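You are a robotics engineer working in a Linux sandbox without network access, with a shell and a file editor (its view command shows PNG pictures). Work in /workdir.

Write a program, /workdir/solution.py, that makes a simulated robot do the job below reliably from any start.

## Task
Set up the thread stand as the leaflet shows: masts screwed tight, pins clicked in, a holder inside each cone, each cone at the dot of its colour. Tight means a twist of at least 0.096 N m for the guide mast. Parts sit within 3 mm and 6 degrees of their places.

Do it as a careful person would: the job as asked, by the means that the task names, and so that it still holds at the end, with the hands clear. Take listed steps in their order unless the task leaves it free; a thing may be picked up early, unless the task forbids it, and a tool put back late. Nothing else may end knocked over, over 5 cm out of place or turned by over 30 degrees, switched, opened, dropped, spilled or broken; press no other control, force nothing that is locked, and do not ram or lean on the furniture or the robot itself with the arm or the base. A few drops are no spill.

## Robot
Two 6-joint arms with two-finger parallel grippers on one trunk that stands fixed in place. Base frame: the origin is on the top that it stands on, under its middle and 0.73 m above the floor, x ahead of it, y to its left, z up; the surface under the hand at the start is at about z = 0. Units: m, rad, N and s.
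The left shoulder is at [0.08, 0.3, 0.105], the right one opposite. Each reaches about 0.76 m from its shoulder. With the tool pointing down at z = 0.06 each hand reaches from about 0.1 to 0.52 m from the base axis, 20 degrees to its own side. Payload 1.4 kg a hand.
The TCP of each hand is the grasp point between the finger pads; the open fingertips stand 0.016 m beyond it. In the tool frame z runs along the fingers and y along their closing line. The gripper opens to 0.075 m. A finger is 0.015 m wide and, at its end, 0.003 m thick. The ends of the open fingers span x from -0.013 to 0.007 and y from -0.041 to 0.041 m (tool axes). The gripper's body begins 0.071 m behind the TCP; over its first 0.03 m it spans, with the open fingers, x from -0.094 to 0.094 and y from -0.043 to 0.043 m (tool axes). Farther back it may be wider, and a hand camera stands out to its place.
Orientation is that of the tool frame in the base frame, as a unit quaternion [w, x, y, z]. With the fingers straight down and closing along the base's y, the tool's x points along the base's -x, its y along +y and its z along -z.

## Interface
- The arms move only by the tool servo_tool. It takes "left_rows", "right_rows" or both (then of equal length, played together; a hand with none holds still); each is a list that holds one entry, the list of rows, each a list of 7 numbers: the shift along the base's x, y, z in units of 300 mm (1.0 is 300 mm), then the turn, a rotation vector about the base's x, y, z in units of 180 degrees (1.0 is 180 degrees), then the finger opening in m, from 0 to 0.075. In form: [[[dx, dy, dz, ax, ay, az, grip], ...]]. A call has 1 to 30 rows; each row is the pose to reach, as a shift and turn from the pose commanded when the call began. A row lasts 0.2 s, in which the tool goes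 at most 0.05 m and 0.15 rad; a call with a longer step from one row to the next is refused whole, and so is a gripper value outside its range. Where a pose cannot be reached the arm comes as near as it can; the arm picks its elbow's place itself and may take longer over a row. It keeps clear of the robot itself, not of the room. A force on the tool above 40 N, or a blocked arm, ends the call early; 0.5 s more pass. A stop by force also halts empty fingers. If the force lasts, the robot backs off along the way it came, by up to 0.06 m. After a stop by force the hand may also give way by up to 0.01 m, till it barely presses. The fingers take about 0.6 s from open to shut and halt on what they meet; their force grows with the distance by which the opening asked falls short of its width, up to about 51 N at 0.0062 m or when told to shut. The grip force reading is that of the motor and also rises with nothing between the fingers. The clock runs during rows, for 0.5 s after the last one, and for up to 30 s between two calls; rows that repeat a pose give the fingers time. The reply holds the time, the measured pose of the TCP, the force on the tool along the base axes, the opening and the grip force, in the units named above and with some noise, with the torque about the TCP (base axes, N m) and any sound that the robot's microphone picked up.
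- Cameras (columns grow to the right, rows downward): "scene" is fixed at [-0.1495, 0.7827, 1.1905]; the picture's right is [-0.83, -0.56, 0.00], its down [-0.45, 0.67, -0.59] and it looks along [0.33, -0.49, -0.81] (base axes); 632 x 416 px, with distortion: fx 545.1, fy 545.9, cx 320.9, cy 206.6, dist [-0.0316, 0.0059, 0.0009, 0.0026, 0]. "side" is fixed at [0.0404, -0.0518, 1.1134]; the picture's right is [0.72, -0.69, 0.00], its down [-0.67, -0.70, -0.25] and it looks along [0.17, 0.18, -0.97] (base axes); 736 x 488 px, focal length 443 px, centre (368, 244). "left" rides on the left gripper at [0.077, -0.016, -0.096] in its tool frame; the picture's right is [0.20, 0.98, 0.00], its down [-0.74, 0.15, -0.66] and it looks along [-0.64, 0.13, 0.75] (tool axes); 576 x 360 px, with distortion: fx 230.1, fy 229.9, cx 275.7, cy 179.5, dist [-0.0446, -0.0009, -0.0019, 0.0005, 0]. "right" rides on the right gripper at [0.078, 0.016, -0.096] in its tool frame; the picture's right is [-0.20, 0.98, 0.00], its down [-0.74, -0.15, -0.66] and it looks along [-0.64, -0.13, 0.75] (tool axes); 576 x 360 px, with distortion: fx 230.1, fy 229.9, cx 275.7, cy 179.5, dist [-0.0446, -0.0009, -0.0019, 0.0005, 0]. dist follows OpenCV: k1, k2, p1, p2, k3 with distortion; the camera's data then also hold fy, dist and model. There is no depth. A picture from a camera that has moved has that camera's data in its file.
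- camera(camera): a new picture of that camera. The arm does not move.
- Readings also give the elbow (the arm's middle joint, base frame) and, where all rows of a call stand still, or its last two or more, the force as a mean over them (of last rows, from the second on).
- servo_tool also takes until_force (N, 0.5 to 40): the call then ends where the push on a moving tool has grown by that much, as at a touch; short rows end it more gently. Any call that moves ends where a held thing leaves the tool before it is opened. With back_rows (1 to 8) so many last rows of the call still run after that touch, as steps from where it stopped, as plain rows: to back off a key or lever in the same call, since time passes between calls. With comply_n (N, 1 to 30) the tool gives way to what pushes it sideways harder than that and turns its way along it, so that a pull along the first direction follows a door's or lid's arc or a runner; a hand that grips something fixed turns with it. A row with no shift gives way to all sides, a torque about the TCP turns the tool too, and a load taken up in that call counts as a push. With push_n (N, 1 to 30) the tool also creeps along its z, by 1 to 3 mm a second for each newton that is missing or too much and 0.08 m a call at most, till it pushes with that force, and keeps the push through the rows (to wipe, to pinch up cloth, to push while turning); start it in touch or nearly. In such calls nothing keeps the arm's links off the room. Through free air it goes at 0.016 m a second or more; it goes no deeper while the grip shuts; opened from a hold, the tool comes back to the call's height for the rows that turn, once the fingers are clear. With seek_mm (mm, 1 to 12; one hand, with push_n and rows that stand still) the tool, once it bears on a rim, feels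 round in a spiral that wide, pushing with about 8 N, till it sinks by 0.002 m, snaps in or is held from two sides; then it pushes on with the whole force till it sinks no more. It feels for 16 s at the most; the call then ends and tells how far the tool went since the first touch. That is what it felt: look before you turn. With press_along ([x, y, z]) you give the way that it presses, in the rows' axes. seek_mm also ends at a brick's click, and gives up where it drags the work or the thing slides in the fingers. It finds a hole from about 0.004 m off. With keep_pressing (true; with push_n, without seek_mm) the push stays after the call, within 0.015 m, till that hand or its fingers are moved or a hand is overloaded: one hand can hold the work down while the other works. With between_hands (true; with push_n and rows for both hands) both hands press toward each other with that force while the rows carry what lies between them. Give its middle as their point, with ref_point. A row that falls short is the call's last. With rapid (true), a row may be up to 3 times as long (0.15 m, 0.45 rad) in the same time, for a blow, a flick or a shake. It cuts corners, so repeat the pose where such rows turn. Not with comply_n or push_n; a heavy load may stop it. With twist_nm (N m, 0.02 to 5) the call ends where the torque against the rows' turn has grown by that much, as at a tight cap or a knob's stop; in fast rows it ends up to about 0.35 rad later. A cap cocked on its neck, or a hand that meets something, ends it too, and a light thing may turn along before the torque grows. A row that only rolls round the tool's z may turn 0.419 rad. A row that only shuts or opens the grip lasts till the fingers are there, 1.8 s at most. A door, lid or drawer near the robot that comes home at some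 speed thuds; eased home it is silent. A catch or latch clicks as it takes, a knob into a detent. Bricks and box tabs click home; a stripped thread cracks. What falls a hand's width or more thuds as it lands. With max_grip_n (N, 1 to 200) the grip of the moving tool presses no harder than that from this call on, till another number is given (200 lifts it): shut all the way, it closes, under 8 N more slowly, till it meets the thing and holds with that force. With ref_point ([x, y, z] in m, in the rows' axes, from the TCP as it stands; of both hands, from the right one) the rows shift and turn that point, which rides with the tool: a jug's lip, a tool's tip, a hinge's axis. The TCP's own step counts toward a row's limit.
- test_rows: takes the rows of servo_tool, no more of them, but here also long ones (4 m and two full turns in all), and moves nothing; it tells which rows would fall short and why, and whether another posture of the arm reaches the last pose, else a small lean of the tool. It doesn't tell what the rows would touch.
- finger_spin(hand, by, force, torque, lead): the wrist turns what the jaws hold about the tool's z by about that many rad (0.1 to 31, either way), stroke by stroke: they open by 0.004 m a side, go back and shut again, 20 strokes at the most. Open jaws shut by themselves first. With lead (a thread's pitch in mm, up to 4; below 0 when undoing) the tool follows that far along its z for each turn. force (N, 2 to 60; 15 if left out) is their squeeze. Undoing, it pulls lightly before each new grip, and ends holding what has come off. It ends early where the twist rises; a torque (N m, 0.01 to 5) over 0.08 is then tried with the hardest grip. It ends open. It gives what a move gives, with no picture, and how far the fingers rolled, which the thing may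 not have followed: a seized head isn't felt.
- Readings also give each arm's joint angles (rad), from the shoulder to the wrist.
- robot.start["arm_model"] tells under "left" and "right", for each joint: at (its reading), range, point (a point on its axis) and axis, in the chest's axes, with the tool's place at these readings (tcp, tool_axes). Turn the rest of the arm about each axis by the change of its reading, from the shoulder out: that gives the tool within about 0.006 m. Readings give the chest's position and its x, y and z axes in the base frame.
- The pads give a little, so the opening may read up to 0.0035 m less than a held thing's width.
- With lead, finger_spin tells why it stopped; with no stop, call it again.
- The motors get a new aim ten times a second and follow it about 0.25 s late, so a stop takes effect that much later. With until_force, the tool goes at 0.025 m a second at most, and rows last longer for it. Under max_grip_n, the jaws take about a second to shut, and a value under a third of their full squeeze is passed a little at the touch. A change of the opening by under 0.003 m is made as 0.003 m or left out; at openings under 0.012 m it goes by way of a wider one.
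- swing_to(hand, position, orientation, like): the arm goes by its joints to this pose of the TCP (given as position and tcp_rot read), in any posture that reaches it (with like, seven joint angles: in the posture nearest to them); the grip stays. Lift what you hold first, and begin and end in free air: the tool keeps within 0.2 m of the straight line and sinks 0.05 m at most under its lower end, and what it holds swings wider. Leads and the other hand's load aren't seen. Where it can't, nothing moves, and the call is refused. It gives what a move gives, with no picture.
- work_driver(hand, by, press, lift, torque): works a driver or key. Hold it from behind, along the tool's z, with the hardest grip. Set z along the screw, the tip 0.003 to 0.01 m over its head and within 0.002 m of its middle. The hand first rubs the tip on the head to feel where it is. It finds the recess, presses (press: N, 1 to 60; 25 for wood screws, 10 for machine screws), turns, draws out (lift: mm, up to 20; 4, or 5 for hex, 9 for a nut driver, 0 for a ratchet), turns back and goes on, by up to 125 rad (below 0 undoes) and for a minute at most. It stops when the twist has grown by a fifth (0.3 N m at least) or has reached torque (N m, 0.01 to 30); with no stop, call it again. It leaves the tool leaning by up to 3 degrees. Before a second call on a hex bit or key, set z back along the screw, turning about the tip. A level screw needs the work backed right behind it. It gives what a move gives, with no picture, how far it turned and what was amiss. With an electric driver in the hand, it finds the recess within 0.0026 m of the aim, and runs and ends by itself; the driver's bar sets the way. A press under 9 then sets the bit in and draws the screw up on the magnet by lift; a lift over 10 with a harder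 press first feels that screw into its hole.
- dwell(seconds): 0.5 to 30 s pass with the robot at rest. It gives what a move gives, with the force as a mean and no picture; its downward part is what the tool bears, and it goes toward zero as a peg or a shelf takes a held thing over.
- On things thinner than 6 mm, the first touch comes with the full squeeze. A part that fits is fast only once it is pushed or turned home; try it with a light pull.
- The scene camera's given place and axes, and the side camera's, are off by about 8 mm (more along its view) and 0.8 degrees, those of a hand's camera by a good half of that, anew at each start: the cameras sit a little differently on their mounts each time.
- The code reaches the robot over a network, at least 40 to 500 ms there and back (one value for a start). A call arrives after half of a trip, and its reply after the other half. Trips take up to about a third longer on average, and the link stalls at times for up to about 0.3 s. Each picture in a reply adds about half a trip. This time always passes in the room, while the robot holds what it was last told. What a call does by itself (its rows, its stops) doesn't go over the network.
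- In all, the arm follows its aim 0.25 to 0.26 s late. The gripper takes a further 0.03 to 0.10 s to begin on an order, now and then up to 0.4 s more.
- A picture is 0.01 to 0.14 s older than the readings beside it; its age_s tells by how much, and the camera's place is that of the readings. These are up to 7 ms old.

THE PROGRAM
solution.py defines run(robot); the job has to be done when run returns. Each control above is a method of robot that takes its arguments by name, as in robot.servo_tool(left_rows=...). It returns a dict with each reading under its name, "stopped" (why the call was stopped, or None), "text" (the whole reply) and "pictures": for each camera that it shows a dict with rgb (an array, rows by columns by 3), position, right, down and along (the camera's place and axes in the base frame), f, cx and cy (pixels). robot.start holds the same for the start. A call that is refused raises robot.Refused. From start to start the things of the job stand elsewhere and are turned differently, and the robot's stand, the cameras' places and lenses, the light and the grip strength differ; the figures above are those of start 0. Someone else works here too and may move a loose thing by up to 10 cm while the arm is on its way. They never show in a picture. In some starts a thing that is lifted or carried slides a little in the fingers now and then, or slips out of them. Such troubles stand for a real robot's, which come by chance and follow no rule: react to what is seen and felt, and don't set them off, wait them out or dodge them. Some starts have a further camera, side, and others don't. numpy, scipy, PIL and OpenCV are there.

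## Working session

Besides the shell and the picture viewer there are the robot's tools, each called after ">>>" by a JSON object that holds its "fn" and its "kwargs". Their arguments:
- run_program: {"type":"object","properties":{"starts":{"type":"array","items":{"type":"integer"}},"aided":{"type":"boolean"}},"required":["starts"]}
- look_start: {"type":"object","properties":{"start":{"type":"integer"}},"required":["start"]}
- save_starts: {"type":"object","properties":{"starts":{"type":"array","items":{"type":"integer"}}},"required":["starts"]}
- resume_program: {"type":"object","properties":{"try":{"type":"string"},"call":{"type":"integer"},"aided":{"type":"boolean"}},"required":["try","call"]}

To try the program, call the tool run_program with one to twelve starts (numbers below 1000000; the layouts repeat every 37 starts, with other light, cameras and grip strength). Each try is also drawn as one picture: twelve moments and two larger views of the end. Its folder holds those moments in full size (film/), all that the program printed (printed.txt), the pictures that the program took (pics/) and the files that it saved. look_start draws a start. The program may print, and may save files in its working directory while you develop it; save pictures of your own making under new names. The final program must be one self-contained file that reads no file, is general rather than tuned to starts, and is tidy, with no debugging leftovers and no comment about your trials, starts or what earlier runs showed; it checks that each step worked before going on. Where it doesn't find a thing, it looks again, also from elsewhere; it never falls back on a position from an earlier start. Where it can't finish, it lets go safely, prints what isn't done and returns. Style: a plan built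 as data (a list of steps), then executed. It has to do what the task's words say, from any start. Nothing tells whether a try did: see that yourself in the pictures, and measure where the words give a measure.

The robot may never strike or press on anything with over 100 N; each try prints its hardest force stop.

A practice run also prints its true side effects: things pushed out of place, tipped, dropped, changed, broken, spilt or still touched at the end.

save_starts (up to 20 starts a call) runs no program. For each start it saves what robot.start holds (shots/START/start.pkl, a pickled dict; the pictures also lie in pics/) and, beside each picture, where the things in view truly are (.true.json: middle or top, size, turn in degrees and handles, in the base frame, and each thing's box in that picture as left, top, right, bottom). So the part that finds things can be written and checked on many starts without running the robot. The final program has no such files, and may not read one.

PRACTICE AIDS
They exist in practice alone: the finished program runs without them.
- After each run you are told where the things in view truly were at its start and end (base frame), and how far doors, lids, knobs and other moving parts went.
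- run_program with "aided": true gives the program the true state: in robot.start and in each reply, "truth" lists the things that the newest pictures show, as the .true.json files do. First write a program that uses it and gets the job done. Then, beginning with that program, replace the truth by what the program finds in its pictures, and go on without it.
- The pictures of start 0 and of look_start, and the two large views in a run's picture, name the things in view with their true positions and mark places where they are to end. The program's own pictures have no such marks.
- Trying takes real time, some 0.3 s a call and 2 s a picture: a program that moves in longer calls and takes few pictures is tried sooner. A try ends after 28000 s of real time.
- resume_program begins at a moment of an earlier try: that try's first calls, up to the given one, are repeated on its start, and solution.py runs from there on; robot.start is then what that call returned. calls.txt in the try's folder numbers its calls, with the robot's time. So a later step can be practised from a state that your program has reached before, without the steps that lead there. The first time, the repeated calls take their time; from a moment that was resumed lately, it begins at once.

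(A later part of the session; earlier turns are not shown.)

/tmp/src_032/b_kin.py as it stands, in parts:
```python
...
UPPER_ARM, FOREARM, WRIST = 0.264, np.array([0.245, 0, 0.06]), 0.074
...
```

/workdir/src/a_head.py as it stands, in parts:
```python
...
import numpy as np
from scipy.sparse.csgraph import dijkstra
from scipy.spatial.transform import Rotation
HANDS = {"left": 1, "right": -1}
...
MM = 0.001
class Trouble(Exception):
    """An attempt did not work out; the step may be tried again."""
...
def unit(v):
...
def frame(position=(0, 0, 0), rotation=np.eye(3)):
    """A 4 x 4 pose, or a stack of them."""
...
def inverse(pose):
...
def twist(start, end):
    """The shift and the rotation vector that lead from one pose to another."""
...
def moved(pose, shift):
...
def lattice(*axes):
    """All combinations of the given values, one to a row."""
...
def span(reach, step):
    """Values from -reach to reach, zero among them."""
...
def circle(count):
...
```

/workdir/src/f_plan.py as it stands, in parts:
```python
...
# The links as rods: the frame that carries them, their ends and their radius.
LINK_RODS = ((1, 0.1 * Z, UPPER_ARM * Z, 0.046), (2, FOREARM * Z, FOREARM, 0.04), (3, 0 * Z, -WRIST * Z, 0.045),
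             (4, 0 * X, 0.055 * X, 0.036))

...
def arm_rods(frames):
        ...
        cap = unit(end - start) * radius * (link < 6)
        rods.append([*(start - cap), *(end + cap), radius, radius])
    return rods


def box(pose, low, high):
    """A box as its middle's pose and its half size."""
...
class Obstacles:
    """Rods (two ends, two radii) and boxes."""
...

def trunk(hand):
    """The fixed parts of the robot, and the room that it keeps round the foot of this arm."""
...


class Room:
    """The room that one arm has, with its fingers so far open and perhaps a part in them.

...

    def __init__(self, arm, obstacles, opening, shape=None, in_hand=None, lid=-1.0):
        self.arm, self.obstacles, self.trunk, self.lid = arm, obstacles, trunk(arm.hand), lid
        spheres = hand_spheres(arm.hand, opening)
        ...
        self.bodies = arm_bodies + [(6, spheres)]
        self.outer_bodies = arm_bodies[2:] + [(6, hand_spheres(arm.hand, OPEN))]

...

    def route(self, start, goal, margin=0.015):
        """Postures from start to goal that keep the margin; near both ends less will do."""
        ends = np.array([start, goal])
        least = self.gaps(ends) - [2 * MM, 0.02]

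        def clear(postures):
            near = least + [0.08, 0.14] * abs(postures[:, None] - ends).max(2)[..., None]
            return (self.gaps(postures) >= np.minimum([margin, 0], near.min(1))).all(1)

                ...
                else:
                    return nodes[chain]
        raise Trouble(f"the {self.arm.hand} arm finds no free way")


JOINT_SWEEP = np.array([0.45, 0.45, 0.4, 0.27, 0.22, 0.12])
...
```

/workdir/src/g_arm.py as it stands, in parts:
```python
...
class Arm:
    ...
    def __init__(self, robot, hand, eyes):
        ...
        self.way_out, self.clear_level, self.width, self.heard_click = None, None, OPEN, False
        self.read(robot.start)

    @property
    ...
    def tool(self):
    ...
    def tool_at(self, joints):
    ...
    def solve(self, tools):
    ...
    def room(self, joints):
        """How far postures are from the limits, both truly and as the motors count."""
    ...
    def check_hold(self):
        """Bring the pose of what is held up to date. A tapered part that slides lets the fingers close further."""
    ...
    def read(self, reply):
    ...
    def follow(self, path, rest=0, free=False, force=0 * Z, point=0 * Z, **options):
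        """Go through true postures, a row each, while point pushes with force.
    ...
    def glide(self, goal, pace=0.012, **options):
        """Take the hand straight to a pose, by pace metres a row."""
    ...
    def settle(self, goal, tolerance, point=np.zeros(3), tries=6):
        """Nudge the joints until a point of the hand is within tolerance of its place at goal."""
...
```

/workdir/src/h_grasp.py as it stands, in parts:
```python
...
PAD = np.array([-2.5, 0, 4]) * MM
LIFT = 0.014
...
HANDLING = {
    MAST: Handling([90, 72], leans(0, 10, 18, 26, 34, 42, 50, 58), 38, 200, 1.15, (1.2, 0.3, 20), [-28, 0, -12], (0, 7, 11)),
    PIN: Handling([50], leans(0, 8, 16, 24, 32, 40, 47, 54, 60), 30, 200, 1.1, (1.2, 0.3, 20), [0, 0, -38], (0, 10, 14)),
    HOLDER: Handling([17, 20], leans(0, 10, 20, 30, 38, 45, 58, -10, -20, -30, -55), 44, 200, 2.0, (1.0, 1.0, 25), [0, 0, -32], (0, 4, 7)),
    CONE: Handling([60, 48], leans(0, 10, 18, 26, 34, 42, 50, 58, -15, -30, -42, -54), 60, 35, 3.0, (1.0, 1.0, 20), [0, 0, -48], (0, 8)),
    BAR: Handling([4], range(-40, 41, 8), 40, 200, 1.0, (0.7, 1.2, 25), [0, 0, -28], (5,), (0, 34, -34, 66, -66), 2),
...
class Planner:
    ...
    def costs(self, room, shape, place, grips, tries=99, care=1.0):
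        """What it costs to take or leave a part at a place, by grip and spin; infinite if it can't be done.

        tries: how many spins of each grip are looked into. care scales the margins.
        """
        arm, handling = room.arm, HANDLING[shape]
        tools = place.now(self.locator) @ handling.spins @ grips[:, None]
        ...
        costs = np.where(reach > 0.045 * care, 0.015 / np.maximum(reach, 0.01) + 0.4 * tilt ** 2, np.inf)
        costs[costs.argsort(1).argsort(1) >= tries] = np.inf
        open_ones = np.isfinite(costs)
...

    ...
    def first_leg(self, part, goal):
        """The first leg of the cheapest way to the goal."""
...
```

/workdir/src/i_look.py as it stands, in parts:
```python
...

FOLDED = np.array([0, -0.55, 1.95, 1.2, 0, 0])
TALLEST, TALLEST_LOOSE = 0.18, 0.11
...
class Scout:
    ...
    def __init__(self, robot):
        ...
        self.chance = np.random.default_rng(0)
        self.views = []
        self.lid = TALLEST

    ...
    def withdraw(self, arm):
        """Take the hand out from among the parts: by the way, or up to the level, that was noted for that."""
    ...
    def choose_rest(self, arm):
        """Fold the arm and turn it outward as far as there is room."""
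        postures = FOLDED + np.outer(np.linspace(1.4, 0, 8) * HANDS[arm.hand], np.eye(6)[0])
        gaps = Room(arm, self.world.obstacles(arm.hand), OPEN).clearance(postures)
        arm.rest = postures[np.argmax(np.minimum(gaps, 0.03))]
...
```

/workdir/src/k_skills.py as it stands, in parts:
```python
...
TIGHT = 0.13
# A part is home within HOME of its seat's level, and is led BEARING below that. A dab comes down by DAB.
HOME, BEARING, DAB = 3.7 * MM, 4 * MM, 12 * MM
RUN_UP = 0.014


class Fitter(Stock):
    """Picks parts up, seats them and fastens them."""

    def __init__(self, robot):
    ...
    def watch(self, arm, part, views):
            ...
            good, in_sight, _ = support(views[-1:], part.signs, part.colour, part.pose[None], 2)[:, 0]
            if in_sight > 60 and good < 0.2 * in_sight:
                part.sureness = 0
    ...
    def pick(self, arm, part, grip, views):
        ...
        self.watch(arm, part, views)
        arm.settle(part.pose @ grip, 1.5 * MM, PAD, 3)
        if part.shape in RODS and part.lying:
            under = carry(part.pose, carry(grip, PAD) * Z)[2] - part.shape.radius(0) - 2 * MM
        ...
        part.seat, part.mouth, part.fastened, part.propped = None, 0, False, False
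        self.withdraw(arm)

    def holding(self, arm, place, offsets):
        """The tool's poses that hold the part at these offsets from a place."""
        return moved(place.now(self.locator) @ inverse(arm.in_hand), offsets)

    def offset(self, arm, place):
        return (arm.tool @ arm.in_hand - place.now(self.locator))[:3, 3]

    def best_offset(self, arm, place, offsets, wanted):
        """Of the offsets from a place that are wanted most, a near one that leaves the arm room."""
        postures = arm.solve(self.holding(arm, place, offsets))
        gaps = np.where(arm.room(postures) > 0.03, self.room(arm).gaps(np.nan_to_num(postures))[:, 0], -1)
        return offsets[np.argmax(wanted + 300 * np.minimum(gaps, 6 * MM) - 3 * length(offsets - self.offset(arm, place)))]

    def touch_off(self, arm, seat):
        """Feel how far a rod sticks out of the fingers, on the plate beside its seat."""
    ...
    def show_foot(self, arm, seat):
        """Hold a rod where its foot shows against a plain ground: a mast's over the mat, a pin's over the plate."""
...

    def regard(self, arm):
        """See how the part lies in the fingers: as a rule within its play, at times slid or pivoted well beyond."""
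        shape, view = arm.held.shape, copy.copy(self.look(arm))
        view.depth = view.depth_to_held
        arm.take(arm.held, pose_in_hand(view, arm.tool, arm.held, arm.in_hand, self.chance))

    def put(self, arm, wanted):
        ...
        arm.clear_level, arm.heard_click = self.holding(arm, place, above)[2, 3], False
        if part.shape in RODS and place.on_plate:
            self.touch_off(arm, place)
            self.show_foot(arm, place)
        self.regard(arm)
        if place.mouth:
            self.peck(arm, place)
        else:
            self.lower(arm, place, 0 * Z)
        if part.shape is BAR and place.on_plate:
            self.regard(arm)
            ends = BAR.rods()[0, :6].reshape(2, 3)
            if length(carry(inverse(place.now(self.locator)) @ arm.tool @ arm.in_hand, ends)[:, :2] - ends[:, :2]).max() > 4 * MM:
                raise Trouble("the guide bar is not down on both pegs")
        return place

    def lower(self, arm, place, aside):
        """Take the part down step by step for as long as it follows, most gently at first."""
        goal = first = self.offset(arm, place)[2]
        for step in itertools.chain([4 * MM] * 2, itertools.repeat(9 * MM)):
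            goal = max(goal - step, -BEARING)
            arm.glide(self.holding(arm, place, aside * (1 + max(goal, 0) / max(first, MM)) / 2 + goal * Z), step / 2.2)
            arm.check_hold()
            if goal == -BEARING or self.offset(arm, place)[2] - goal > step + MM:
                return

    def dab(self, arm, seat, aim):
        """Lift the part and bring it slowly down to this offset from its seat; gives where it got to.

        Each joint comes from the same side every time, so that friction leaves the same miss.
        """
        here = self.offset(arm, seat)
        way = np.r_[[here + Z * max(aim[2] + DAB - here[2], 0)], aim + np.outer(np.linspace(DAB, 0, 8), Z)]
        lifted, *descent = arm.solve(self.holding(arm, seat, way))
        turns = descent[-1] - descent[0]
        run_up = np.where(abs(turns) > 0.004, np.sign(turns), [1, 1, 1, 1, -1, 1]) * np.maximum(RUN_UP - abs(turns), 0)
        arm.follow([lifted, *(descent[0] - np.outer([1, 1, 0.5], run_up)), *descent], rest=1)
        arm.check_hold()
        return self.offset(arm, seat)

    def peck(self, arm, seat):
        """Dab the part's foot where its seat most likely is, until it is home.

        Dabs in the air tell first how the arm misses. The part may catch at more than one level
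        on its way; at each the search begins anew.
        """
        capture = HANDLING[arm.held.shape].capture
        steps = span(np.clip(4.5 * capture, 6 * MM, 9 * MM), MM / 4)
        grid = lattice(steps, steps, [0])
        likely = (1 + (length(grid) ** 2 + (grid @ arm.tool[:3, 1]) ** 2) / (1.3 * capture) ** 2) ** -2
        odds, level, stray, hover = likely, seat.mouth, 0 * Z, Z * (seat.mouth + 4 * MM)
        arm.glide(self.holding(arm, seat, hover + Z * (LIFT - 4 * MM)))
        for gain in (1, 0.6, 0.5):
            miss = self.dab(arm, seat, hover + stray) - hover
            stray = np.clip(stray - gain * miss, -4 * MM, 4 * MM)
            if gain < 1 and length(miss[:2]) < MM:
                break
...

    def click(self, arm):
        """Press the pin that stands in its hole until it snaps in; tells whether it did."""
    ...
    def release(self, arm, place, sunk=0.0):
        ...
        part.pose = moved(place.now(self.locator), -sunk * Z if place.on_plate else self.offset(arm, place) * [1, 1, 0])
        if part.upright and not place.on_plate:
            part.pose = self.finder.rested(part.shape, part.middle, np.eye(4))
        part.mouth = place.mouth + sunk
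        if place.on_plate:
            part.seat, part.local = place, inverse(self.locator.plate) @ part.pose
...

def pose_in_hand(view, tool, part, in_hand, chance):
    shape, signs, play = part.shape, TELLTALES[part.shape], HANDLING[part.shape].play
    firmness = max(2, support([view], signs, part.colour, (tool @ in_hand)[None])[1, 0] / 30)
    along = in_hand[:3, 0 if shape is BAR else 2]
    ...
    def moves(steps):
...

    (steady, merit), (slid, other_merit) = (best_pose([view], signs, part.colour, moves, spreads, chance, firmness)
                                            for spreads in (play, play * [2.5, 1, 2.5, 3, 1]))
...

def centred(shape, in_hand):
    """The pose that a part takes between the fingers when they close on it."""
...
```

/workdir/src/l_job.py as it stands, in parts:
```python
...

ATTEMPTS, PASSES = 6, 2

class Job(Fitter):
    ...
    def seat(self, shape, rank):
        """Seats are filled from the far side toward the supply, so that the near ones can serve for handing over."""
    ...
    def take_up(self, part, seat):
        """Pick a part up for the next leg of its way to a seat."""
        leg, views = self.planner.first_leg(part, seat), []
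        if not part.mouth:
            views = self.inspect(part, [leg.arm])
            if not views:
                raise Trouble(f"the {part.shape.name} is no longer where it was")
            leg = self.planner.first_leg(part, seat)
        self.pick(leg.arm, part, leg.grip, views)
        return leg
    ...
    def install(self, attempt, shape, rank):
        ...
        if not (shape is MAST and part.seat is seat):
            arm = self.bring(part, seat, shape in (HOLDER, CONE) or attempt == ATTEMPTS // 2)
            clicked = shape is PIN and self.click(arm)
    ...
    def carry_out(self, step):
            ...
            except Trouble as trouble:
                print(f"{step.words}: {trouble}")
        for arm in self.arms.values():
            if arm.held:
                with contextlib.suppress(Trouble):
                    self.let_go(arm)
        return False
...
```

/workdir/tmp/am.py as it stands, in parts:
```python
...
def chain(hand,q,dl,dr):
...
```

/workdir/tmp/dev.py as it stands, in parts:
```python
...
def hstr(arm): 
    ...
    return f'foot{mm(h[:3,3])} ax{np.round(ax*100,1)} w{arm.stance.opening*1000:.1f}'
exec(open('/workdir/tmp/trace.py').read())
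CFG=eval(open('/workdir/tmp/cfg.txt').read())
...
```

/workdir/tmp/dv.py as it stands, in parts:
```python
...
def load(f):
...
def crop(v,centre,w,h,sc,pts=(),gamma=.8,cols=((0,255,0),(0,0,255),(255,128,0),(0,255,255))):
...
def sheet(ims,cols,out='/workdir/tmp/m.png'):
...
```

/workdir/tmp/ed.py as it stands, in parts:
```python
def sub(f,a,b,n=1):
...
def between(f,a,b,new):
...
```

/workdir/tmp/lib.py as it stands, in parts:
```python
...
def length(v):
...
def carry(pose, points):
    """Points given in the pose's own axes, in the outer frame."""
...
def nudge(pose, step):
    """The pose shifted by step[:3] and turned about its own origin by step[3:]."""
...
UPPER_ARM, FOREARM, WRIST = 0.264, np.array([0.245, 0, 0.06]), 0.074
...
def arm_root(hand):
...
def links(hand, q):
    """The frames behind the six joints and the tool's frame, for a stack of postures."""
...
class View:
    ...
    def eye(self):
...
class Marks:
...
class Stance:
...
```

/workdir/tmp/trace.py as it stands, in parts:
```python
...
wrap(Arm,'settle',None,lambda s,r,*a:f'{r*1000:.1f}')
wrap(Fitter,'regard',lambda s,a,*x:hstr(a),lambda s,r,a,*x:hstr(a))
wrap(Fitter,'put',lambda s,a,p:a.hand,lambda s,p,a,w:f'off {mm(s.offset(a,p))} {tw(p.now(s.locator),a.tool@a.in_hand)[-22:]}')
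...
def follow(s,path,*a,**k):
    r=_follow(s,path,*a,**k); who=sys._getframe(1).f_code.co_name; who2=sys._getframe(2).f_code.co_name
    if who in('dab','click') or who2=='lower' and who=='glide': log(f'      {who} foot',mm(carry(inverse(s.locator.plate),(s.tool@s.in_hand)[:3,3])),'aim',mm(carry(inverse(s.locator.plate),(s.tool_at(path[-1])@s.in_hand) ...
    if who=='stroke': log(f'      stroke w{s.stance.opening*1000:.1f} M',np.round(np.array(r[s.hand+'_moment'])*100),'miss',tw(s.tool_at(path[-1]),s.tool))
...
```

```bash
cd /workdir && grep -B2 -A1 "leant" runs/035_start74/log.txt | sed -E 's/ +/ /g' | grep -v "^--" | cut -c1-130 | head -26; cd tmp; cat > a_.py <<'E'
from rp import *
j=ck('035_start74',12); lo=j.locator
for f in sorted(glob.glob('/workdir/runs/035_start74/v*.pkl')):
    d=pickle.load(open(f,'rb'))
    if 600<d['t']<660 or 1150<d['t']<1170:
        q=lo.true_joints(d['hand'],Stance(**d['stance'])); F=lo.links(d['hand'],q)
        print(f[-8:-4],d['hand'][0],round(d['t']),np.round(q*57.3),'elbow',np.round(F[2,:3,3]*1000),'wrist',np.round(F[3,:3,3]*1000),np.round(F[4,:3,3]*1000),'tcp',np.round(F[6,:3,3]*1000))
print(j.arms['left'].rest*57.3,j.arms['right'].rest*57.3)
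E
python a_.py
```

```text
 [240 t595] put right
 place_for -> wanted (0.0s)
 ! r 602.2 None ['the right forearm leant on something, up to 5 N']
 touch_off -> foot[29.3 0. 40.5] ax[-64.7 -0. -76.3] w6.7 (0.0s)
 truth: held believed [ -7.8 119.6 38.8] pin[-13. 118. 38.]t6
 regard -> foot[30.8 -0.2 39.3] ax[-65.5 0.3 -75.5] w6.7 (0.2s)
 ! r 608.3 None ['the right forearm leant on something, up to 4 N']
 ! r 611.5 None ['the right forearm leant on something, up to 5 N']
 dab foot [ -8.7 136.9 13. ] aim [-11.9 136. 4. ] F [0.0, -0.3, 2.0]
 dab foot [-11.7 134.4 4. ] aim [-15.1 135.1 -0. ] F [0.6, 1.0, 2.7]
 ! r 618.0 None ['the right forearm leant on something, up to 4 N']
 dab foot [-10.7 135.4 3.4] aim [-15.2 136.1 0. ] F [0.9, 0.4, 2.0]
 glide foot [-12.2 135.6 -3.9] aim [-14. 136. -10.] F [0.3, -0.9, 3.9]
 dab foot [-12.8 135.8 -3. ] aim [-15.1 136.7 -11.1] F [-0.7, 0.9, 3.9]
 ! r 630.4 None ['the right forearm leant on something, up to 5 N']
 dab foot [-12. 136.4 -2.6] aim [-14.3 136.9 -10.3] F [0.1, 0.0, 2.9]
 click -> foot [237.9 179.6 1.7] (0.0s)
 [264 t643] release off [ 0.3 -7.1 -17.3]
 ! r 646.8 None ['the right forearm leant on something, up to 7 N']
 v41 r t647 eye [109 160 85] doubt 2>1.7 plate 143/153 mat 66/100 
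 first_leg -> right lean 16 at [ 0. 0. 50.] skew 0.00 to [240.4 118.8 19. ] goal (0.2s)
 [268 t647] pick right pin[ 417.2 -212.5 9. ] ax[ 0. 0. 100.] s0.55
 ! r 654.5 None ['the right forearm leant on something, up to 7 N']
 v42 r t656 eye [ 370 -313 173] doubt 3>2.1 plate 155/160 mat 145/148 
 first_leg -> right lean -10 at [ 0. 0. 20.] skew 0.00 to [248.7 -85.4 27. ] goal (0.5s)
 [541 t1152] inspect holder[ 43.1 117.1 0. ] ax[ 0. 0. 100.] s1.00
v040 r 607 [ 75.  37.  68.  54. -34. -55.] elbow [ 113. -122.  314.] wrist [163. 125. 307.] [169. 150. 238.] tcp [238. 170.  82.]
v041 r 647 [ 78.  39.  70.  52. -37. -59.] elbow [ 108. -115.  309.] wrist [148. 132. 286.] [152. 156. 216.] tcp [227. 172.  62.]
v042 r 656 [ 9. 13. 95. 65. 14. 62.] elbow [ 156. -282.  361.] wrist [ 402. -230.  347.] [ 412. -228.  273.] tcp [ 413. -224.  101.]
v043 r 658 [ 10.  15. 101.  57.  14.  60.] elbow [ 162. -279.  359.] wrist [ 403. -221.  311.] [ 413. -219.  237.] tcp [ 415. -215.   66.]
v090 r 1155 [ 81.  13.  90.  60.   4. -74.] elbow [  86. -218.  360.] wrist [112.  32. 362.] [115.  54. 292.] tcp [ 66.  95. 132.]
v091 r 1161 [ 71.  -1. 114.  31.  10. -96.] elbow [  81. -284.  367.] wrist [151. -45. 329.] [163.  -3. 270.] tcp [122. 109. 146.]
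v092 r 1165 [ 80.  32.  79.  69.  11. -84.] elbow [  95. -139.  327.] wrist [123. 110. 295.] [124. 110. 221.] tcp [ 52. 115.  65.]
v093 r 1168 [ 82.  35.  83.  62.  11. -86.] elbow [  93. -129.  320.] wrist [114. 115. 258.] [115. 115. 184.] tcp [ 44. 119.  28.]
[ 80.2 -31.5 111.7  68.8   0.    0. ] [-80.2 -31.5 111.7  68.8   0.    0. ]
```

```bash
cd /workdir/tmp; cat > a_.py <<'E'
from rp import *
j=ck('035_start74',12); lo=j.locator
def seg(a,b,c,d):
    P=np.linspace(a,b,40); Q=np.linspace(c,d,40); D=length(P[:,None]-Q); i,k=np.unravel_index(D.argmin(),D.shape); return round(D.min()*1000),int(i),int(k)
L=lo.links('left',j.arms['left'].rest); print('left joints',j.arms['left'].joints*57.3)
L=lo.links('left',j.arms['left'].joints)
print(np.round(L[:,:3,3]*1000), carry(L[2],FOREARM*Z)*1000)
for i in (40,41,90,91,92,93):
    d=pickle.load(open(f'/workdir/runs/035_start74/v{i:03d}.pkl','rb')); q=lo.true_joints(d['hand'],Stance(**d['stance'])); F=lo.links(d['hand'],q)
    out=[]
    for n,(la,a,b,r) in zip('ufwt',LINK_RODS):
        for m,(lb,c,e,s) in zip('uf',LINK_RODS):
            g=seg(carry(F[la],a),carry(F[la],b),carry(L[lb],c),carry(L[lb],e))
            if g[0]<150: out.append((n+m,g))
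    print(i,out,'pole',seg(carry(F[2],FOREARM*Z),F[3,:3,3],np.array([0,0,.1]),np.array([-.162,0,.555])))
E
python a_.py; ls ../runs/035_start74/film | head -20; grep -n "def leaning_tool" -A12 ../src/b_kin.py
```

```text
left joints [ 79.8 -31.9 112.2  68.8   0.2   0. ]
[[ 46. 300. 104.]
 [ 48. 320. 104.]
 [ 29. 181. 328.]
 [ 55. 411. 429.]
 [ 60. 449. 366.]
 [ 60. 449. 366.]
 [ 68. 496. 201.]] [ 26.6 171.  386.7]
40 [('fu', (147, 39, 39)), ('wu', (147, 0, 39)), ('tu', (146, 36, 20))] pole (210, 15, 15)
41 [('fu', (134, 39, 35)), ('wu', (134, 0, 35)), ('tu', (128, 39, 14))] pole (196, 15, 15)
90 [('tu', (120, 39, 39)), ('tf', (139, 39, 0))] pole (193, 33, 18)
91 [] pole (223, 39, 13)
92 [('fu', (123, 39, 39)), ('ff', (146, 39, 0)), ('wu', (123, 0, 39)), ('wf', (146, 0, 0)), ('tu', (118, 39, 18))] pole (183, 21, 15)
93 [('fu', (125, 39, 32)), ('wu', (125, 0, 32)), ('tu', (119, 39, 10))] pole (171, 21, 13)
00_0s.png
01_55s.png
02_98s.png
03_198s.png
04_314s.png
05_436s.png
06_674s.png
07_887s.png
08_1092s.png
09_1355s.png
10_1592s.png
11_1887s.png
81:def leaning_tool(hand, position, lean=0.0, yaw=0.0):
82-    """The tool pointing down, leant outward from the arm's root and rolled by yaw."""
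83-    away = np.asarray(position) - arm_root(hand)
84-    spin = turn(2, np.arctan2(away[1], away[0])) @ turn(1, -lean) @ turn(2, yaw) @ turn(1, np.pi)
85-    return moved(spin, position)
86-
87-
```

```bash
cd /workdir/runs/035_start74; python -c "
import cv2,numpy as np,glob
a=[cv2.imread(f) for f in ['film/06_674s.png','film/08_1092s.png']]; print([i.shape for i in a]); print(sorted(glob.glob('pics/*'))[:6])
cv2.imwrite('/workdir/tmp/m.png',np.hstack(a))"
```

```text
[(400, 640, 3), (400, 640, 3)]
['pics/000_left.json', 'pics/000_left.png', 'pics/000_right.json', 'pics/000_right.png', 'pics/000_scene.json', 'pics/000_scene.png']
```

View /workdir/tmp/m.png

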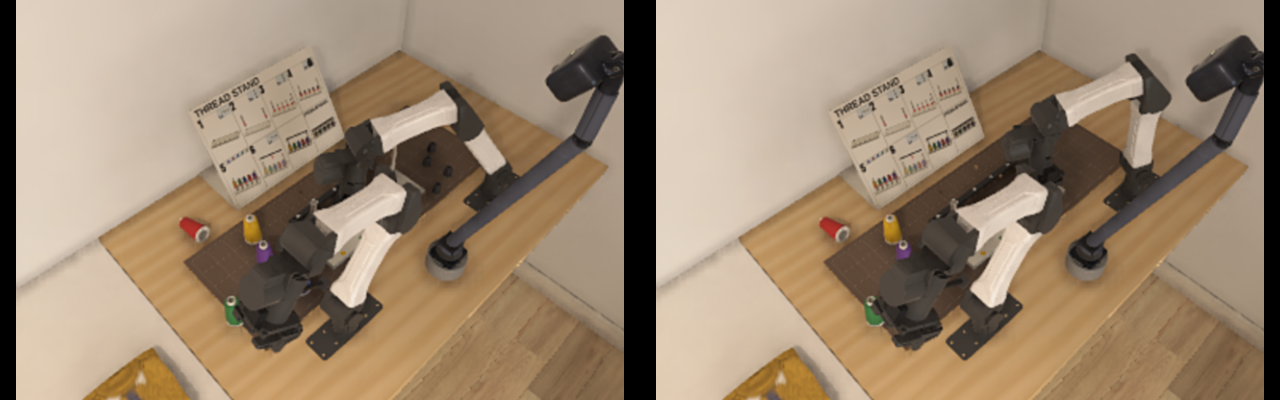

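```bash
cd /workdir && cat > tmp/p_.py <<'E'
from ed import *
f='src/f_plan.py'
sub(f,'''LINK_RODS = ((1, 0.1 * Z, UPPER_ARM * Z, 0.046), (2, FOREARM * Z, FOREARM, 0.04), (3, 0 * Z, -WRIST * Z, 0.045),
             (4, 0 * X, 0.055 * X, 0.036))''','''LINK_RODS = ((1, 0.1 * Z, UPPER_ARM * Z, 0.046), (2, FOREARM * Z, FOREARM, 0.04), (2, -0.022 * Y, 0.022 * Y, 0.044),
             (3, -0.022 * Y, 0.022 * Y, 0.04), (3, 0 * Z, -WRIST * Z, 0.045), (4, 0 * X, 0.055 * X, 0.036))''')
sub(f,"self.outer_bodies = arm_bodies[2:] +","self.outer_bodies = arm_bodies[4:] +")
sub(f,"rods.append([*(start - cap), *(end + cap), radius, radius])","rods.append([*(start - cap), *(end + cap), radius + 5 * MM, radius + 5 * MM])")
between(f,"def trunk(hand)","class Room",'''def trunk():
    """The fixed parts of the robot, and the room that it keeps round the feet of its arms."""
    feet = [arm_root(hand) * [1, 1, 0] for hand in HANDS]
    rods = [[0, 0, 0, 0, 0, 0.048, 0.052, 0.052], [0, 0, 0, 0, 0, 0.1, 0.033, 0.033], [0, 0, 0.1, -0.162, 0, 0.555, 0.02, 0.02],
            *([*foot, *(foot + 0.115 * Z), 0.061, 0.061] for foot in feet)]
    return Obstacles(rods, [box(frame(foot), [-0.042, -0.103, 0], [0.042, 0.103, 0.056]) for foot in feet])


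''')
sub(f,"trunk(arm.hand)","trunk()")
sub(f,'''    def route(self, start, goal, margin=0.015):
        """Postures from start to goal that keep the margin; near both ends less will do."""
''','''    def route(self, start, goal):
        """Postures that lead from start to goal: amply clear if that can be, or else first up and last down."""
        corners = self.connect(start, goal, 0.015)
        if len(corners):
            return corners
        out, into = self.way_up(start), self.way_up(goal)[::-1]
        for margin in (0.015, 0.006):
            corners = self.connect(out[-1], into[0], margin)
            if len(corners):
                return np.r_[out[:-1], corners, into[1:]]
        raise Trouble(f"the {self.arm.hand} arm finds no free way")

    def way_up(self, posture):
        """Postures on the straight way that takes the hand highest from here without bringing it nearer to anything."""
        arm, ways = self.arm, unit(Z + np.r_[[0 * Z], 0.4 * circle(8), circle(8)])
        paths = np.nan_to_num(arm.solve(moved(arm.tool_at(posture), ways[:, None] * np.arange(9)[:, None] * 0.0125)), nan=9)
        gaps = self.gaps(paths.reshape(-1, 6))[:, 0].reshape(len(ways), -1)
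        usable = (arm.room(paths) > min(0.02, arm.room(posture) - 0.01)) & (gaps > min(6 * MM, gaps[0, 0] - 1.5 * MM))
        usable[:, 1:] &= abs(np.diff(paths, axis=1)).max(2) < 0.3
        counts = np.maximum(np.cumprod(usable, 1).sum(1), 1)
        best = np.argmax(ways[:, 2] * counts)
        return paths[best, :counts[best]]

    def connect(self, start, goal, margin):
        """The corners of a way that keeps the margin, or none. Near both ends less will do."""
''')
sub(f,"near = least + [0.08, 0.14] * abs(","near = least + np.array([5, 9]) * margin * abs(")
sub(f,'''                    return nodes[chain]
        raise Trouble(f"the {self.arm.hand} arm finds no free way")
''','''                    return nodes[chain]
        return []
''')
f='src/i_look.py'
sub(f,"FOLDED = np.array([0, -0.55, 1.95, 1.2, 0, 0])","FOLDED, PARKED = np.array([[0, -0.55, 1.95, 1.2, 0, 0], [0, -0.1, 1.7, 1.4, 0, 0]])")
sub(f,'''        """Fold the arm and turn it outward as far as there is room."""
        postures = FOLDED + np.outer(np.linspace(1.4, 0, 8) * HANDS[arm.hand], np.eye(6)[0])
''','''        """Turn the arm outward as far as there is room, its elbow out of the other arm's way."""
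        yaws = np.outer(np.linspace(1.4, 0, 8) * HANDS[arm.hand], np.eye(6)[0])
        postures = np.r_[PARKED + yaws[:4], FOLDED + yaws]
''')
sub(f,'''        self.withdraw(arm)
        reply = arm.follow(eased''','''        self.withdraw(arm)
        self.errand = (arm, joints) if alone else self.errand
        reply = arm.follow(eased''')
sub(f,'''        self.views = []
''','''        self.views, self.errand = [], None
''')
f='src/g_arm.py'
sub(f,'''        self.read(robot.start)
''','''        self.mishaps = []
        self.read(robot.start)
''')
f='src/h_grasp.py'
sub(f,'''        costs[costs.argsort(1)''','''        for mishap in arm.mishaps:
            costs += 0.6 * np.exp(-(length((np.nan_to_num(postures) - mishap) * JOINT_SWEEP).min(2) / 0.05) ** 2)
        costs[costs.argsort(1)''')
sub(f,'''        tries: how many spins of each grip are looked into. care scales the margins.
''','''        tries: how many spins of each grip are looked into. care scales the margins.
        Postures in which something has gone wrong cost more.
''')
f='src/l_job.py'
sub(f,'''                print(f"{step.words}: {trouble}")
''','''                print(f"{step.words}: {trouble}")
                if self.errand:
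                    arm, joints = self.errand
                    arm.mishaps, self.errand = arm.mishaps[-7:] + [joints], None
''')
sub(f,'''        leg, views = self.planner.first_leg(part, seat), []
        if not part.mouth:
            views = self.inspect(part, [leg.arm])
            if not views:
                raise Trouble(f"the {part.shape.name} is no longer where it was")
            leg = self.planner.first_leg(part, seat)
''','''        views, arms = [], self.arms.values()
        if not part.mouth:
            with contextlib.suppress(Trouble):
                arms = [self.planner.first_leg(part, seat).arm]
            views = self.inspect(part, arms)
            if not views:
                raise Trouble(f"the {part.shape.name} is no longer where it was")
        leg = self.planner.first_leg(part, seat)
''')
sub(f,"ATTEMPTS, PASSES = 6, 2","ATTEMPTS, PASSES = 8, 2")
sub(f,"attempt == ATTEMPTS // 2)","attempt % 3 == 2)")
f='src/k_skills.py'
sub(f,"good < 0.2 * in_sight","good < 0.25 * in_sight")
sub(f,'''        arm.settle(part.pose @ grip, 1.5 * MM, PAD, 3)
''','''        if arm.settle(part.pose @ grip, 1.5 * MM, PAD, 3) > 8 * MM:
            raise Trouble(f"the hand does not get to the {part.shape.name}")
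''')
sub(f,'''        if part.upright and not place.on_plate:
            part.pose = self.finder.rested(part.shape, part.middle, np.eye(4))
        part.mouth = place.mouth + sunk
''','''        if part.upright and not place.on_plate and part.shape is not BAR:
            part.pose = self.finder.rested(part.shape, part.middle, np.eye(4))
        part.mouth, part.fallen = place.mouth + sunk, part.shape in RODS
''')
between(f,"        if part.shape in RODS and place.on_plate:","        return place\n",'''        if part.shape in RODS and place.on_plate:
            self.touch_off(arm, place)
        if place.mouth:
            self.peck(arm, place)
        else:
            self.regard(arm)
            self.lower(arm, place, NIL)
        if part.shape is BAR and place.on_plate:
            self.regard(arm)
            ends = BAR.rods()[0, :6].reshape(2, 3)
            if length(carry(inverse(place.now(self.locator)) @ arm.tool @ arm.in_hand, ends) - ends).max() > 8 * MM:
                raise Trouble("the guide bar is not down on both pegs")
''')
between(f,"    def holding(self","    def best_offset",'''    def holding(self, arm, place, offsets):
        """The tool's poses that hold the part off a place by these shifts, or by shifts and turns."""
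        return (moved if np.shape(offsets)[-1] == 3 else nudge)(place.now(self.locator), offsets) @ inverse(arm.in_hand)

    def off(self, arm, place):
        """The shift and turn by which the part that a hand holds is off a place."""
        return twist(place.now(self.locator), arm.tool @ arm.in_hand)

    def offset(self, arm, place):
        return self.off(arm, place)[:3]

''')
between(f,"    def lower(self","    def click",'''    def lower(self, arm, place, aside):
        """Take the part down step by step for as long as it follows, most gently at first."""
        goal = first = self.offset(arm, place)[2]
        for step in itertools.chain([4 * MM] * 2, itertools.repeat(9 * MM)):
            goal = max(goal - step, -BEARING)
            arm.glide(self.holding(arm, place, aside * (1 + max(goal, 0) / max(first, MM)) / 2 + goal * UP), step / 2.2)
            arm.check_hold()
            if goal == -BEARING or self.offset(arm, place)[2] - goal > step + MM:
                return

    def dab(self, arm, seat, aim):
        """Lift the part and bring it slowly down to this shift and turn from its seat; gives where it got to.

        Each joint comes from the same side every time, so that friction leaves the same miss.
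        """
        here = self.off(arm, seat)
        way = np.r_[[here + UP * max(aim[2] + DAB - here[2], 0)], aim + np.outer(np.linspace(DAB, 0, 9), UP)]
        lifted, *descent = arm.solve(self.holding(arm, seat, way))
        turns = descent[-1] - descent[0]
        run_up = np.where(abs(turns) > 0.004, np.sign(turns), [1, 1, 1, 1, -1, 1]) * np.maximum(RUN_UP - abs(turns), 0)
        arm.follow([lifted, *(descent[0] - np.outer([1, 1, 0.5], run_up)), *descent], rest=1)
        arm.check_hold()
        return self.off(arm, seat)

    def take_aim(self, arm, seat, stray, scale):
        """See how the part is held, and learn from dabs in the air how far the arm has to be led astray to hit its mark."""
        if arm.held.shape in RODS:
            self.show_foot(arm, seat)
        self.regard(arm)
        hover = UP * (seat.mouth + 5 * MM)
        arm.glide(self.holding(arm, seat, UP * (seat.mouth + LIFT)))
        for gain in (1, 0.6, 0.5):
            miss = self.dab(arm, seat, hover + stray) - hover
            stray = np.clip(stray - gain * miss, -MOST_STRAY, MOST_STRAY)
            if gain < 1 and length(miss * scale) < MM:
                break
        return stray - UP * max(stray[2], 0) / 2

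    def peck(self, arm, seat):
        """Dab the part's foot where its seat most likely is, until it is home.

        A part that goes over a long pin may catch at more than one level; at each the search begins anew.
        """
        shape, capture = arm.held.shape, HANDLING[arm.held.shape].capture
        scale = np.array([1, 1, 0, 0, 0, STUDS[1, 1] * (shape is BAR)])
        steps, yaws = span(np.clip(4.5 * capture, 6 * MM, 9 * MM), MM / 3), span(0.03 * (shape is BAR), 0.003)
        grid = lattice(steps, steps, [0], [0], [0], yaws)
        likely = (1 + (length(grid * scale) ** 2 + (grid[:, :3] @ arm.tool[:3, 1]) ** 2) / (1.3 * capture) ** 2) ** -2
        odds, stray = likely, NIL
        for count in (7, 9, 11) if capture < 1.5 * MM else (5, 4):
            odds, level, stray = odds ** 0.7 * likely ** 0.3, seat.mouth, self.take_aim(arm, seat, stray, scale)
            for _ in range(count):
                aim = grid[gaussian_filter(odds.reshape(len(steps), len(steps), -1), 0.75 * (1 + capture / MM)).argmax()]
                here = self.dab(arm, seat, aim + stray + UP * (level - PRESS))
                landed = here * FLAT
                stray = np.clip(stray - 0.35 * (landed - aim), -MOST_STRAY, MOST_STRAY)
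                odds = odds * (1 - 0.85 / (1 + (length((grid - landed) * scale) / capture) ** 6))
                if abs(here[2] - level) < 1.5 * MM:
                    continue
                self.lower(arm, seat, landed + stray * (1 - UP))
                here = self.off(arm, seat)
                astray = length(here[:2]) > capture + 6 * MM or shape is MAST and here[2] < -0.7 * FASTENING_TRAVEL
                if here[2] < level - 8 * MM and astray:
                    break
                if here[2] < HOME:
                    return
                odds = likely if here[2] < min(level - 4 * MM, seat.mouth - 0.016) else odds
                level = here[2] if here[2] < seat.mouth - 0.016 else max(here[2], seat.mouth - 3 * MM)
            arm.glide(moved(arm.tool, Z * (seat.mouth + LIFT - self.offset(arm, seat)[2])), 0.008)
        raise Trouble(f"the {shape.name} does not find its seat")

''')
sub(f,"self.lower(arm, place, 0 * Z)","self.lower(arm, place, NIL)")
sub(f,'''# A part is home within HOME of its seat's level, and is led BEARING below that. A dab comes down by DAB.
HOME, BEARING, DAB = 3.7 * MM, 4 * MM, 12 * MM
RUN_UP = 0.014
''','''# A part is home within HOME of its seat's level, and is led BEARING below that.
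HOME, BEARING = 3.7 * MM, 4 * MM
# A dab comes down by DAB and aims PRESS below the rim; each joint has a run of RUN_UP at least.
DAB, PRESS, RUN_UP = 13.5 * MM, 5 * MM, 0.014
# Shifts and turns: none, straight up, those that keep a part level, and the most by which an arm is led astray.
NIL, UP, FLAT = np.zeros(6), np.eye(6)[2], np.array([1, 1, 0, 0, 0, 1])
MOST_STRAY = np.array([0.007, 0.007, 0.004, 0.035, 0.035, 0.035])
''')
between(f,"    (steady, merit), (slid","def centred",'''    starts = [(np.zeros(5), play), (np.zeros(5), play * [2.5, 1, 2.5, 3, 1])]
    if shape in RODS:
        pivots = np.outer(span(0.35, 0.008), np.eye(5)[3])
        good, in_sight, _ = support([view], signs, part.colour, moves(pivots), 1.5)
        starts.append((pivots[np.argmax(good - 0.25 * in_sight)], play))
    fits = [best_pose([view], signs, part.colour, lambda steps: moves(start + steps), spreads, chance, firmness)
            for start, spreads in starts]
    handicaps = (0.1 * abs(fits[0][1]) + 2 * firmness) * np.arange(len(fits))
    return inverse(tool) @ fits[np.argmax([merit for _, merit in fits] - handicaps)][0]


''')
sub('src/a_head.py',"from scipy.sparse","from scipy.ndimage import gaussian_filter\nfrom scipy.sparse")
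E
cd tmp && python p_.py && cd .. && ./build.sh >/dev/null && cd tmp && python rg.py 035_start89:27 035_start100:58 035_start100:76; cat rb.py | head -30; python rb.py pin | tail -4;  python rb.py mast | tail -4
```

```text
035_start89:27 [32.9  1.4 84.7] [43.7  1.3 79. ] [-53.6  -1.5 -84.4]
035_start100:58 [37.3 -0.  29.4] [36.9 -0.8 29.7] [-81.8   1.4 -57.5]
035_start100:76 [35.8  0.  32.8] [36.3 -0.2 32.3] [-81.2   0.2 -58.4]
# benchmark of pose_in_hand: rb.py kind  (truth = where the part went in)
from rp import *
import os
nums=lambda s:np.array([float(x) for x in re.findall(r'-?\d+\.?\d*',s)])
def cases(kind):
    f=f'/tmp/rb_{kind}.pkl'; out=[]
    for d in sorted(glob.glob('/workdir/runs/03[2-9]*')+glob.glob('/workdir/runs/0[4-9]*')):
        if not os.path.exists(d+'/log.txt'): continue
        L=open(d+'/log.txt').read().split('\n')
        for i,l in enumerate(L):
            if '] regard' not in l: continue
            vi=int(re.search(r'v(\d+)',[m for m in L[i+1:i+4] if re.match(r'  v\d',m)][0])[1]); reg=off=None; n=0
            for m in L[i+1:i+90]:
                if 'regard ->' in m and reg is None: reg=nums(m)[:3]
                n+=' dab foot' in m or ' peck foot' in m
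                if '] regard' in m or '!!!' in m or m.startswith('=='): break
                if 'put -> off' in m: off=nums(m)[:3]; break
            if off is None or not n: continue
            v=load(f'{d}/v{vi:03d}.pkl')
            if not v.held or v.held[0]!=kind: continue
            v.depth[3:-3,3:-3]=9
            for hull in hand_hulls(v.opening): v.hide_hull(carry(v.tool,hull),4)
            out.append((d.split('/')[-1]+f':{vi}',v,reg/1000,off/1000,n))
    return out
def bench(C,fn,show=0):
    E=[]; ims=[]
    for name,v,reg,off,n in C:
        sh=SH[v.held[0]]; H=fn(v,v.tool,Part(sh,None,v.held[2]),v.held[1],np.random.default_rng(0))
        e=v.tool[:3,:3]@(H[:3,3]-reg)+off*[1,1,0]; y=unit(v.tool[:3,1]*[1,1,0]); x=np.cross(y,-Z); E.append([e@x,e@y*(1 if v.hand=='left' else -1),e[2],n]); ims.append((name,v,H))
    E=np.array(E)*[1000,1000,1000,1]; r=length(E[:,:2])
pin
63 median [-0.1 -0.1  0. ] mad [1.7 0.8 0.1] r50/80/95 [1.6 2.8 4.4] >2: 22
63 median [-0.  -0.2 -0. ] mad [0.8 0.8 0. ] r50/80/95 [0.9 2.  2.7] >2: 12
mast
26 median [ 2.7  0.7 -0. ] mad [2.5 1.1 0.1] r50/80/95 [3.2 4.7 8.3] >2: 20
26 median [ 1.3  0.1 -0. ] mad [1.6 0.8 0. ] r50/80/95 [1.8 3.2 5.2] >2: 11
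```

View /workdir/tmp/m.png

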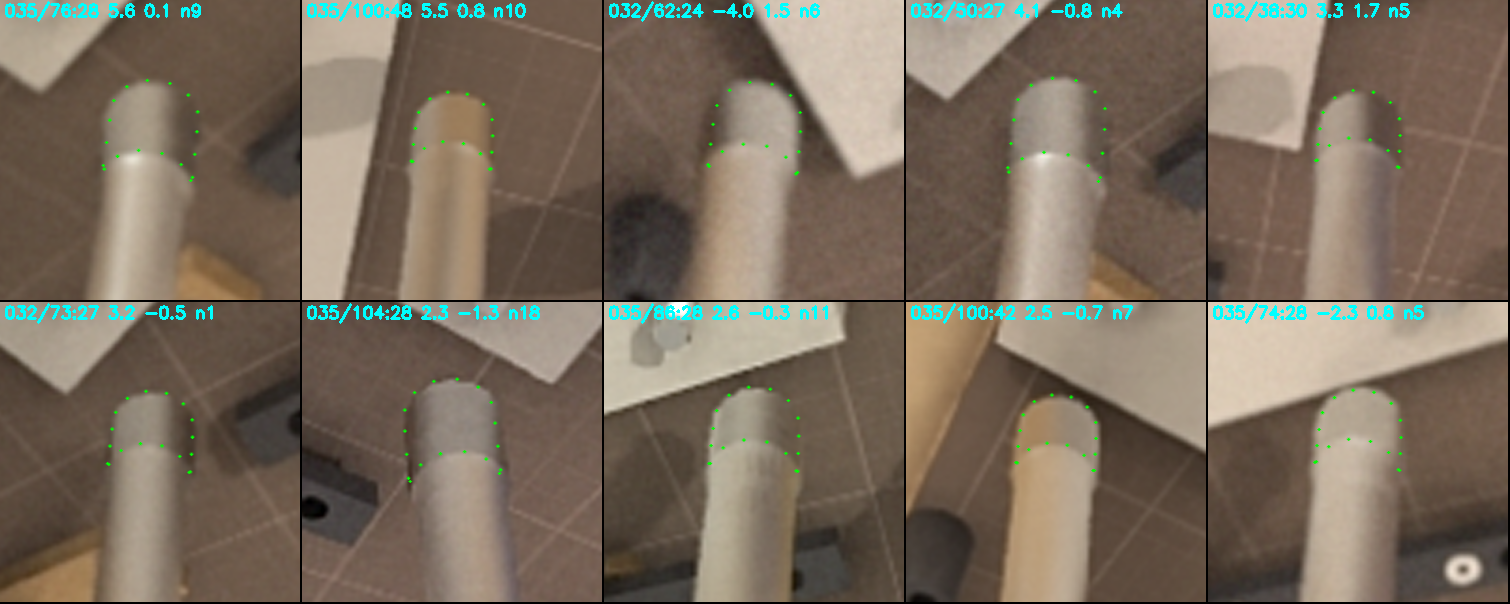

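```bash
cd /workdir/tmp && cat > a_.py <<'E'
from rp import *
ims=[]
for i in (58,76):
    v=load(f'/workdir/runs/035_start100/v{i:03d}.pkl'); H=v.held[1]
    v.depth[3:-3,3:-3]=9
    for hull in hand_hulls(v.opening): v.hide_hull(carry(v.tool,hull),4)
    A=span(.5,.02); P=v.tool@nudge(frame(PAD),np.outer(A,[0,0,0,0,1,0]))@frame(-PAD)@H
    g,s,_=support([v],(PLUG,),None,P,1.5); print(np.round(g-.25*s).astype(int))
    def out(s,T): p,pc,_=s.outline(carry(inverse(T),v.eye)[None]); return carry(T,p[0][length(pc[0])>0])
    ims.append(crop(v,carry(v.tool@H,Z*.008),130,130,4,[out(PLUG,P[25]),out(PLUG,P[35]),out(PLUG,P[40])]))
sheet(ims,2)
E
python a_.py
```

```text
[-13 -14 -15 -16 -16 -16 -17 -18 -17 -15 -11  -6  -4  -4  -6  -8  -7  -5  -1  -3  -7 -11 -13 -12 -10  -8  -6  -5  -3  -2  -1  -3  -4  -4  -6  -7  -8  -8  -9  -9 -10 -10 -11 -12 -14 -16 -18 -19 -19
 -20 -19]
[-15 -18 -19 -19 -18 -17 -18 -18 -19 -19 -20 -21 -21 -21 -23 -22 -19 -16 -18 -22 -23 -21 -19 -12  -7  -4  -2  -2  -1  -1  -2  -3  -2   0   0   0   0   1   3   4   4   2   1  -1  -4  -7 -10 -11 -11
 -13 -16]
```

View /workdir/tmp/m.png

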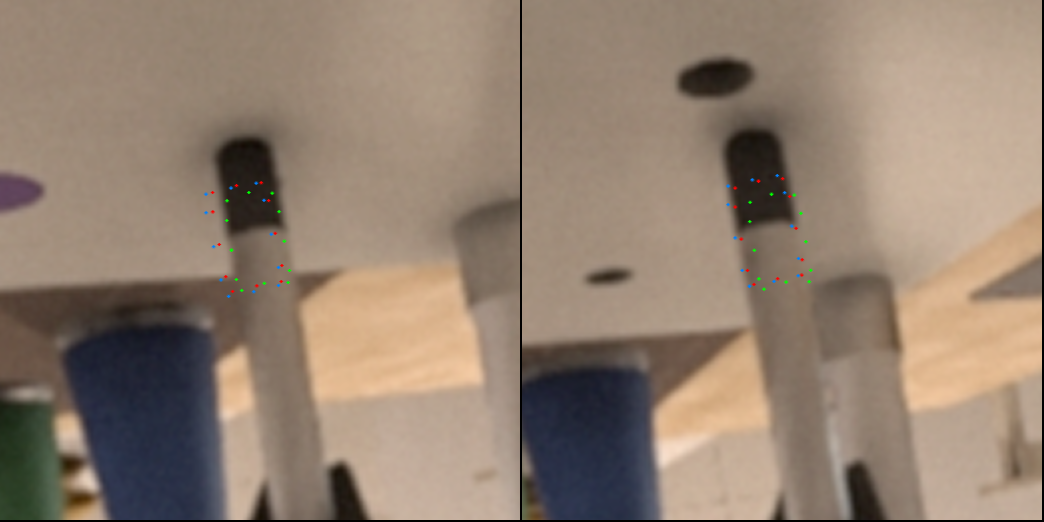

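```bash
cd /workdir && cat > tmp/p_.py <<'E'
from ed import *
f='src/k_skills.py'
sub(f,'''        pivots = np.outer(span(0.35, 0.008), np.eye(5)[3])
        good, in_sight, _ = support([view], signs, part.colour, moves(pivots), 1.5)
        starts.append((pivots[np.argmax(good - 0.25 * in_sight)], play))
''','''        scan = lattice([0], span(MM, MM), span(9 * MM, MM), span(0.3, 0.012), [0])
        good, in_sight, _ = support([view], signs, part.colour, moves(scan), 1.5)
        starts.append((scan[np.argmax(good - 0.25 * in_sight - firmness * abs(scan[:, 2]) / (3 * MM))], play))
''')
sub(f,'''        arm.take(arm.held, pose_in_hand(view, arm.tool, arm.held, arm.in_hand, self.chance))
''','''        seen = pose_in_hand(view, arm.tool, arm.held, arm.in_hand, self.chance)
        slide = carry(inverse(seen), PAD) - carry(inverse(arm.in_hand), PAD)
        arm.take(arm.held, seen @ frame(Z * slide * felt))
''')
sub(f,'''    def regard(self, arm):
        """See how the part lies in the fingers: as a rule within its play, at times slid or pivoted well beyond."""
        shape, view = arm.held.shape, copy.copy(self.look(arm))
''','''    def regard(self, arm, felt=False):
        """See how the part lies in the fingers. felt: how far it sticks out of them is known by touch."""
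        view = copy.copy(self.look(arm))
''')
sub(f,'''def pose_in_hand(view, tool, part, in_hand, chance):
''','''def pose_in_hand(view, tool, part, in_hand, chance):
    """The pose of a held part in a picture: as a rule within its play, at times slid or pivoted well beyond."""
''')
sub(f,'''        if arm.held.shape in RODS:
            self.show_foot(arm, seat)
        self.regard(arm)
''','''        if arm.held.shape in RODS:
            self.touch_off(arm, seat)
            self.show_foot(arm, seat)
        self.regard(arm, arm.held.shape in RODS)
''')
sub(f,'''        if part.shape in RODS and place.on_plate:
            self.touch_off(arm, place)
''','')
sub('tmp/trace.py',"lambda s,a,*x:hstr(a),lambda s,r,a,*x:hstr(a))","lambda s,a,*x:hstr(a),lambda s,r,a,*x:hstr(a))")
sub('tmp/trace.py',"""[:3,3])),'F',r[s.hand+'_ft_force'])""","""[:3,3])),'F',r[s.hand+'_ft_force'],'rot',np.round(twist(s.tool_at(path[-1]),s.tool)[3:]*1000))""")
E
cd tmp && python p_.py && cd .. && ./build.sh >/dev/null && cd tmp && python rg.py 035_start89:27 035_start100:58 035_start100:76; python rb.py pin | tail -1;  python rb.py mast | tail -1; cat par.sh; cat r1.py | head -60
```

```text
035_start89:27 [32.9  1.4 84.7] [45.7  1.2 75.2] [-57.8  -1.3 -81.6]
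035_start100:58 [37.3 -0.  29.4] [40.   0.8 37.7] [-75.1   0.3 -66. ]
035_start100:76 [35.8  0.  32.8] [41.8 -0.3 36.5] [-81.4   0.3 -58.1]
63 median [-0.  -0.2 -0. ] mad [0.8 0.8 0. ] r50/80/95 [0.9 2.  3.9] >2: 12
26 median [ 1.3  0.1 -0. ] mad [1.6 0.8 0. ] r50/80/95 [1.8 3.2 5.2] >2: 11
#!/bin/bash
export OMP_NUM_THREADS=1 OPENBLAS_NUM_THREADS=1
A=(); B=(); i=0; for n in "$@"; do if ((i++%2)); then A+=($n); else B+=($n); fi; done
python3 /workdir/tmp/dry2.py ${A[@]} > /tmp/d0.txt 2>&1 & python3 /workdir/tmp/dry2.py ${B[@]} > /tmp/d1.txt 2>&1; wait; cat /tmp/d0.txt /tmp/d1.txt | python3 /workdir/tmp/short.py
# offline regard on logged in-hand views: r1.py RUN kind
from dv import *
SH={s.name:s for s in(MAST,PIN,HOLDER,CONE,BAR)}; nums=lambda s:[float(x) for x in re.findall(r'-?\d+\.?\d*',s)]
for d in sorted(glob.glob(f'/workdir/runs/{sys.argv[1]}*/log.txt')):
    L=open(d).read().split('\n'); out=[]
    for i,l in enumerate(L):
        if '] regard foot' in l and L[i+1].startswith('  v'):
            n=int(L[i+1].split()[0][1:]); v=load(f'{d[:-7]}v{n:03d}.pkl')
            if v.held[0]!=sys.argv[2]: continue
            S=SH[v.held[0]]; v.depth[:]=0; v.depth[3:-3,3:-3]=9
            for hull in hand_hulls(v.opening): v.hide_hull(carry(v.tool,hull),4)
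            h=pose_in_hand(v,v.tool,Part(S,None,v.held[2]),v.held[1],np.random.default_rng(0)); P=inverse(v.plate)@v.tool
            dm=(carry(P@h,S.middle)-carry(P@v.held[1],S.middle))*1000; df=((P@h)-(P@v.held[1]))[:3,3]*1000; t=re.search(S.name+r'(\[.*?\])t(\d+)',L[i+2])
            tb=np.array(nums(t[1]))-nums(L[i+2])[:3] if t else None
            print(d[-10:-8],n,'foot',df,'mid',dm,'tilt %.0f'%np.degrees(np.arccos((P@h)[2,2])),'| T-B',tb,t and t[2])
```

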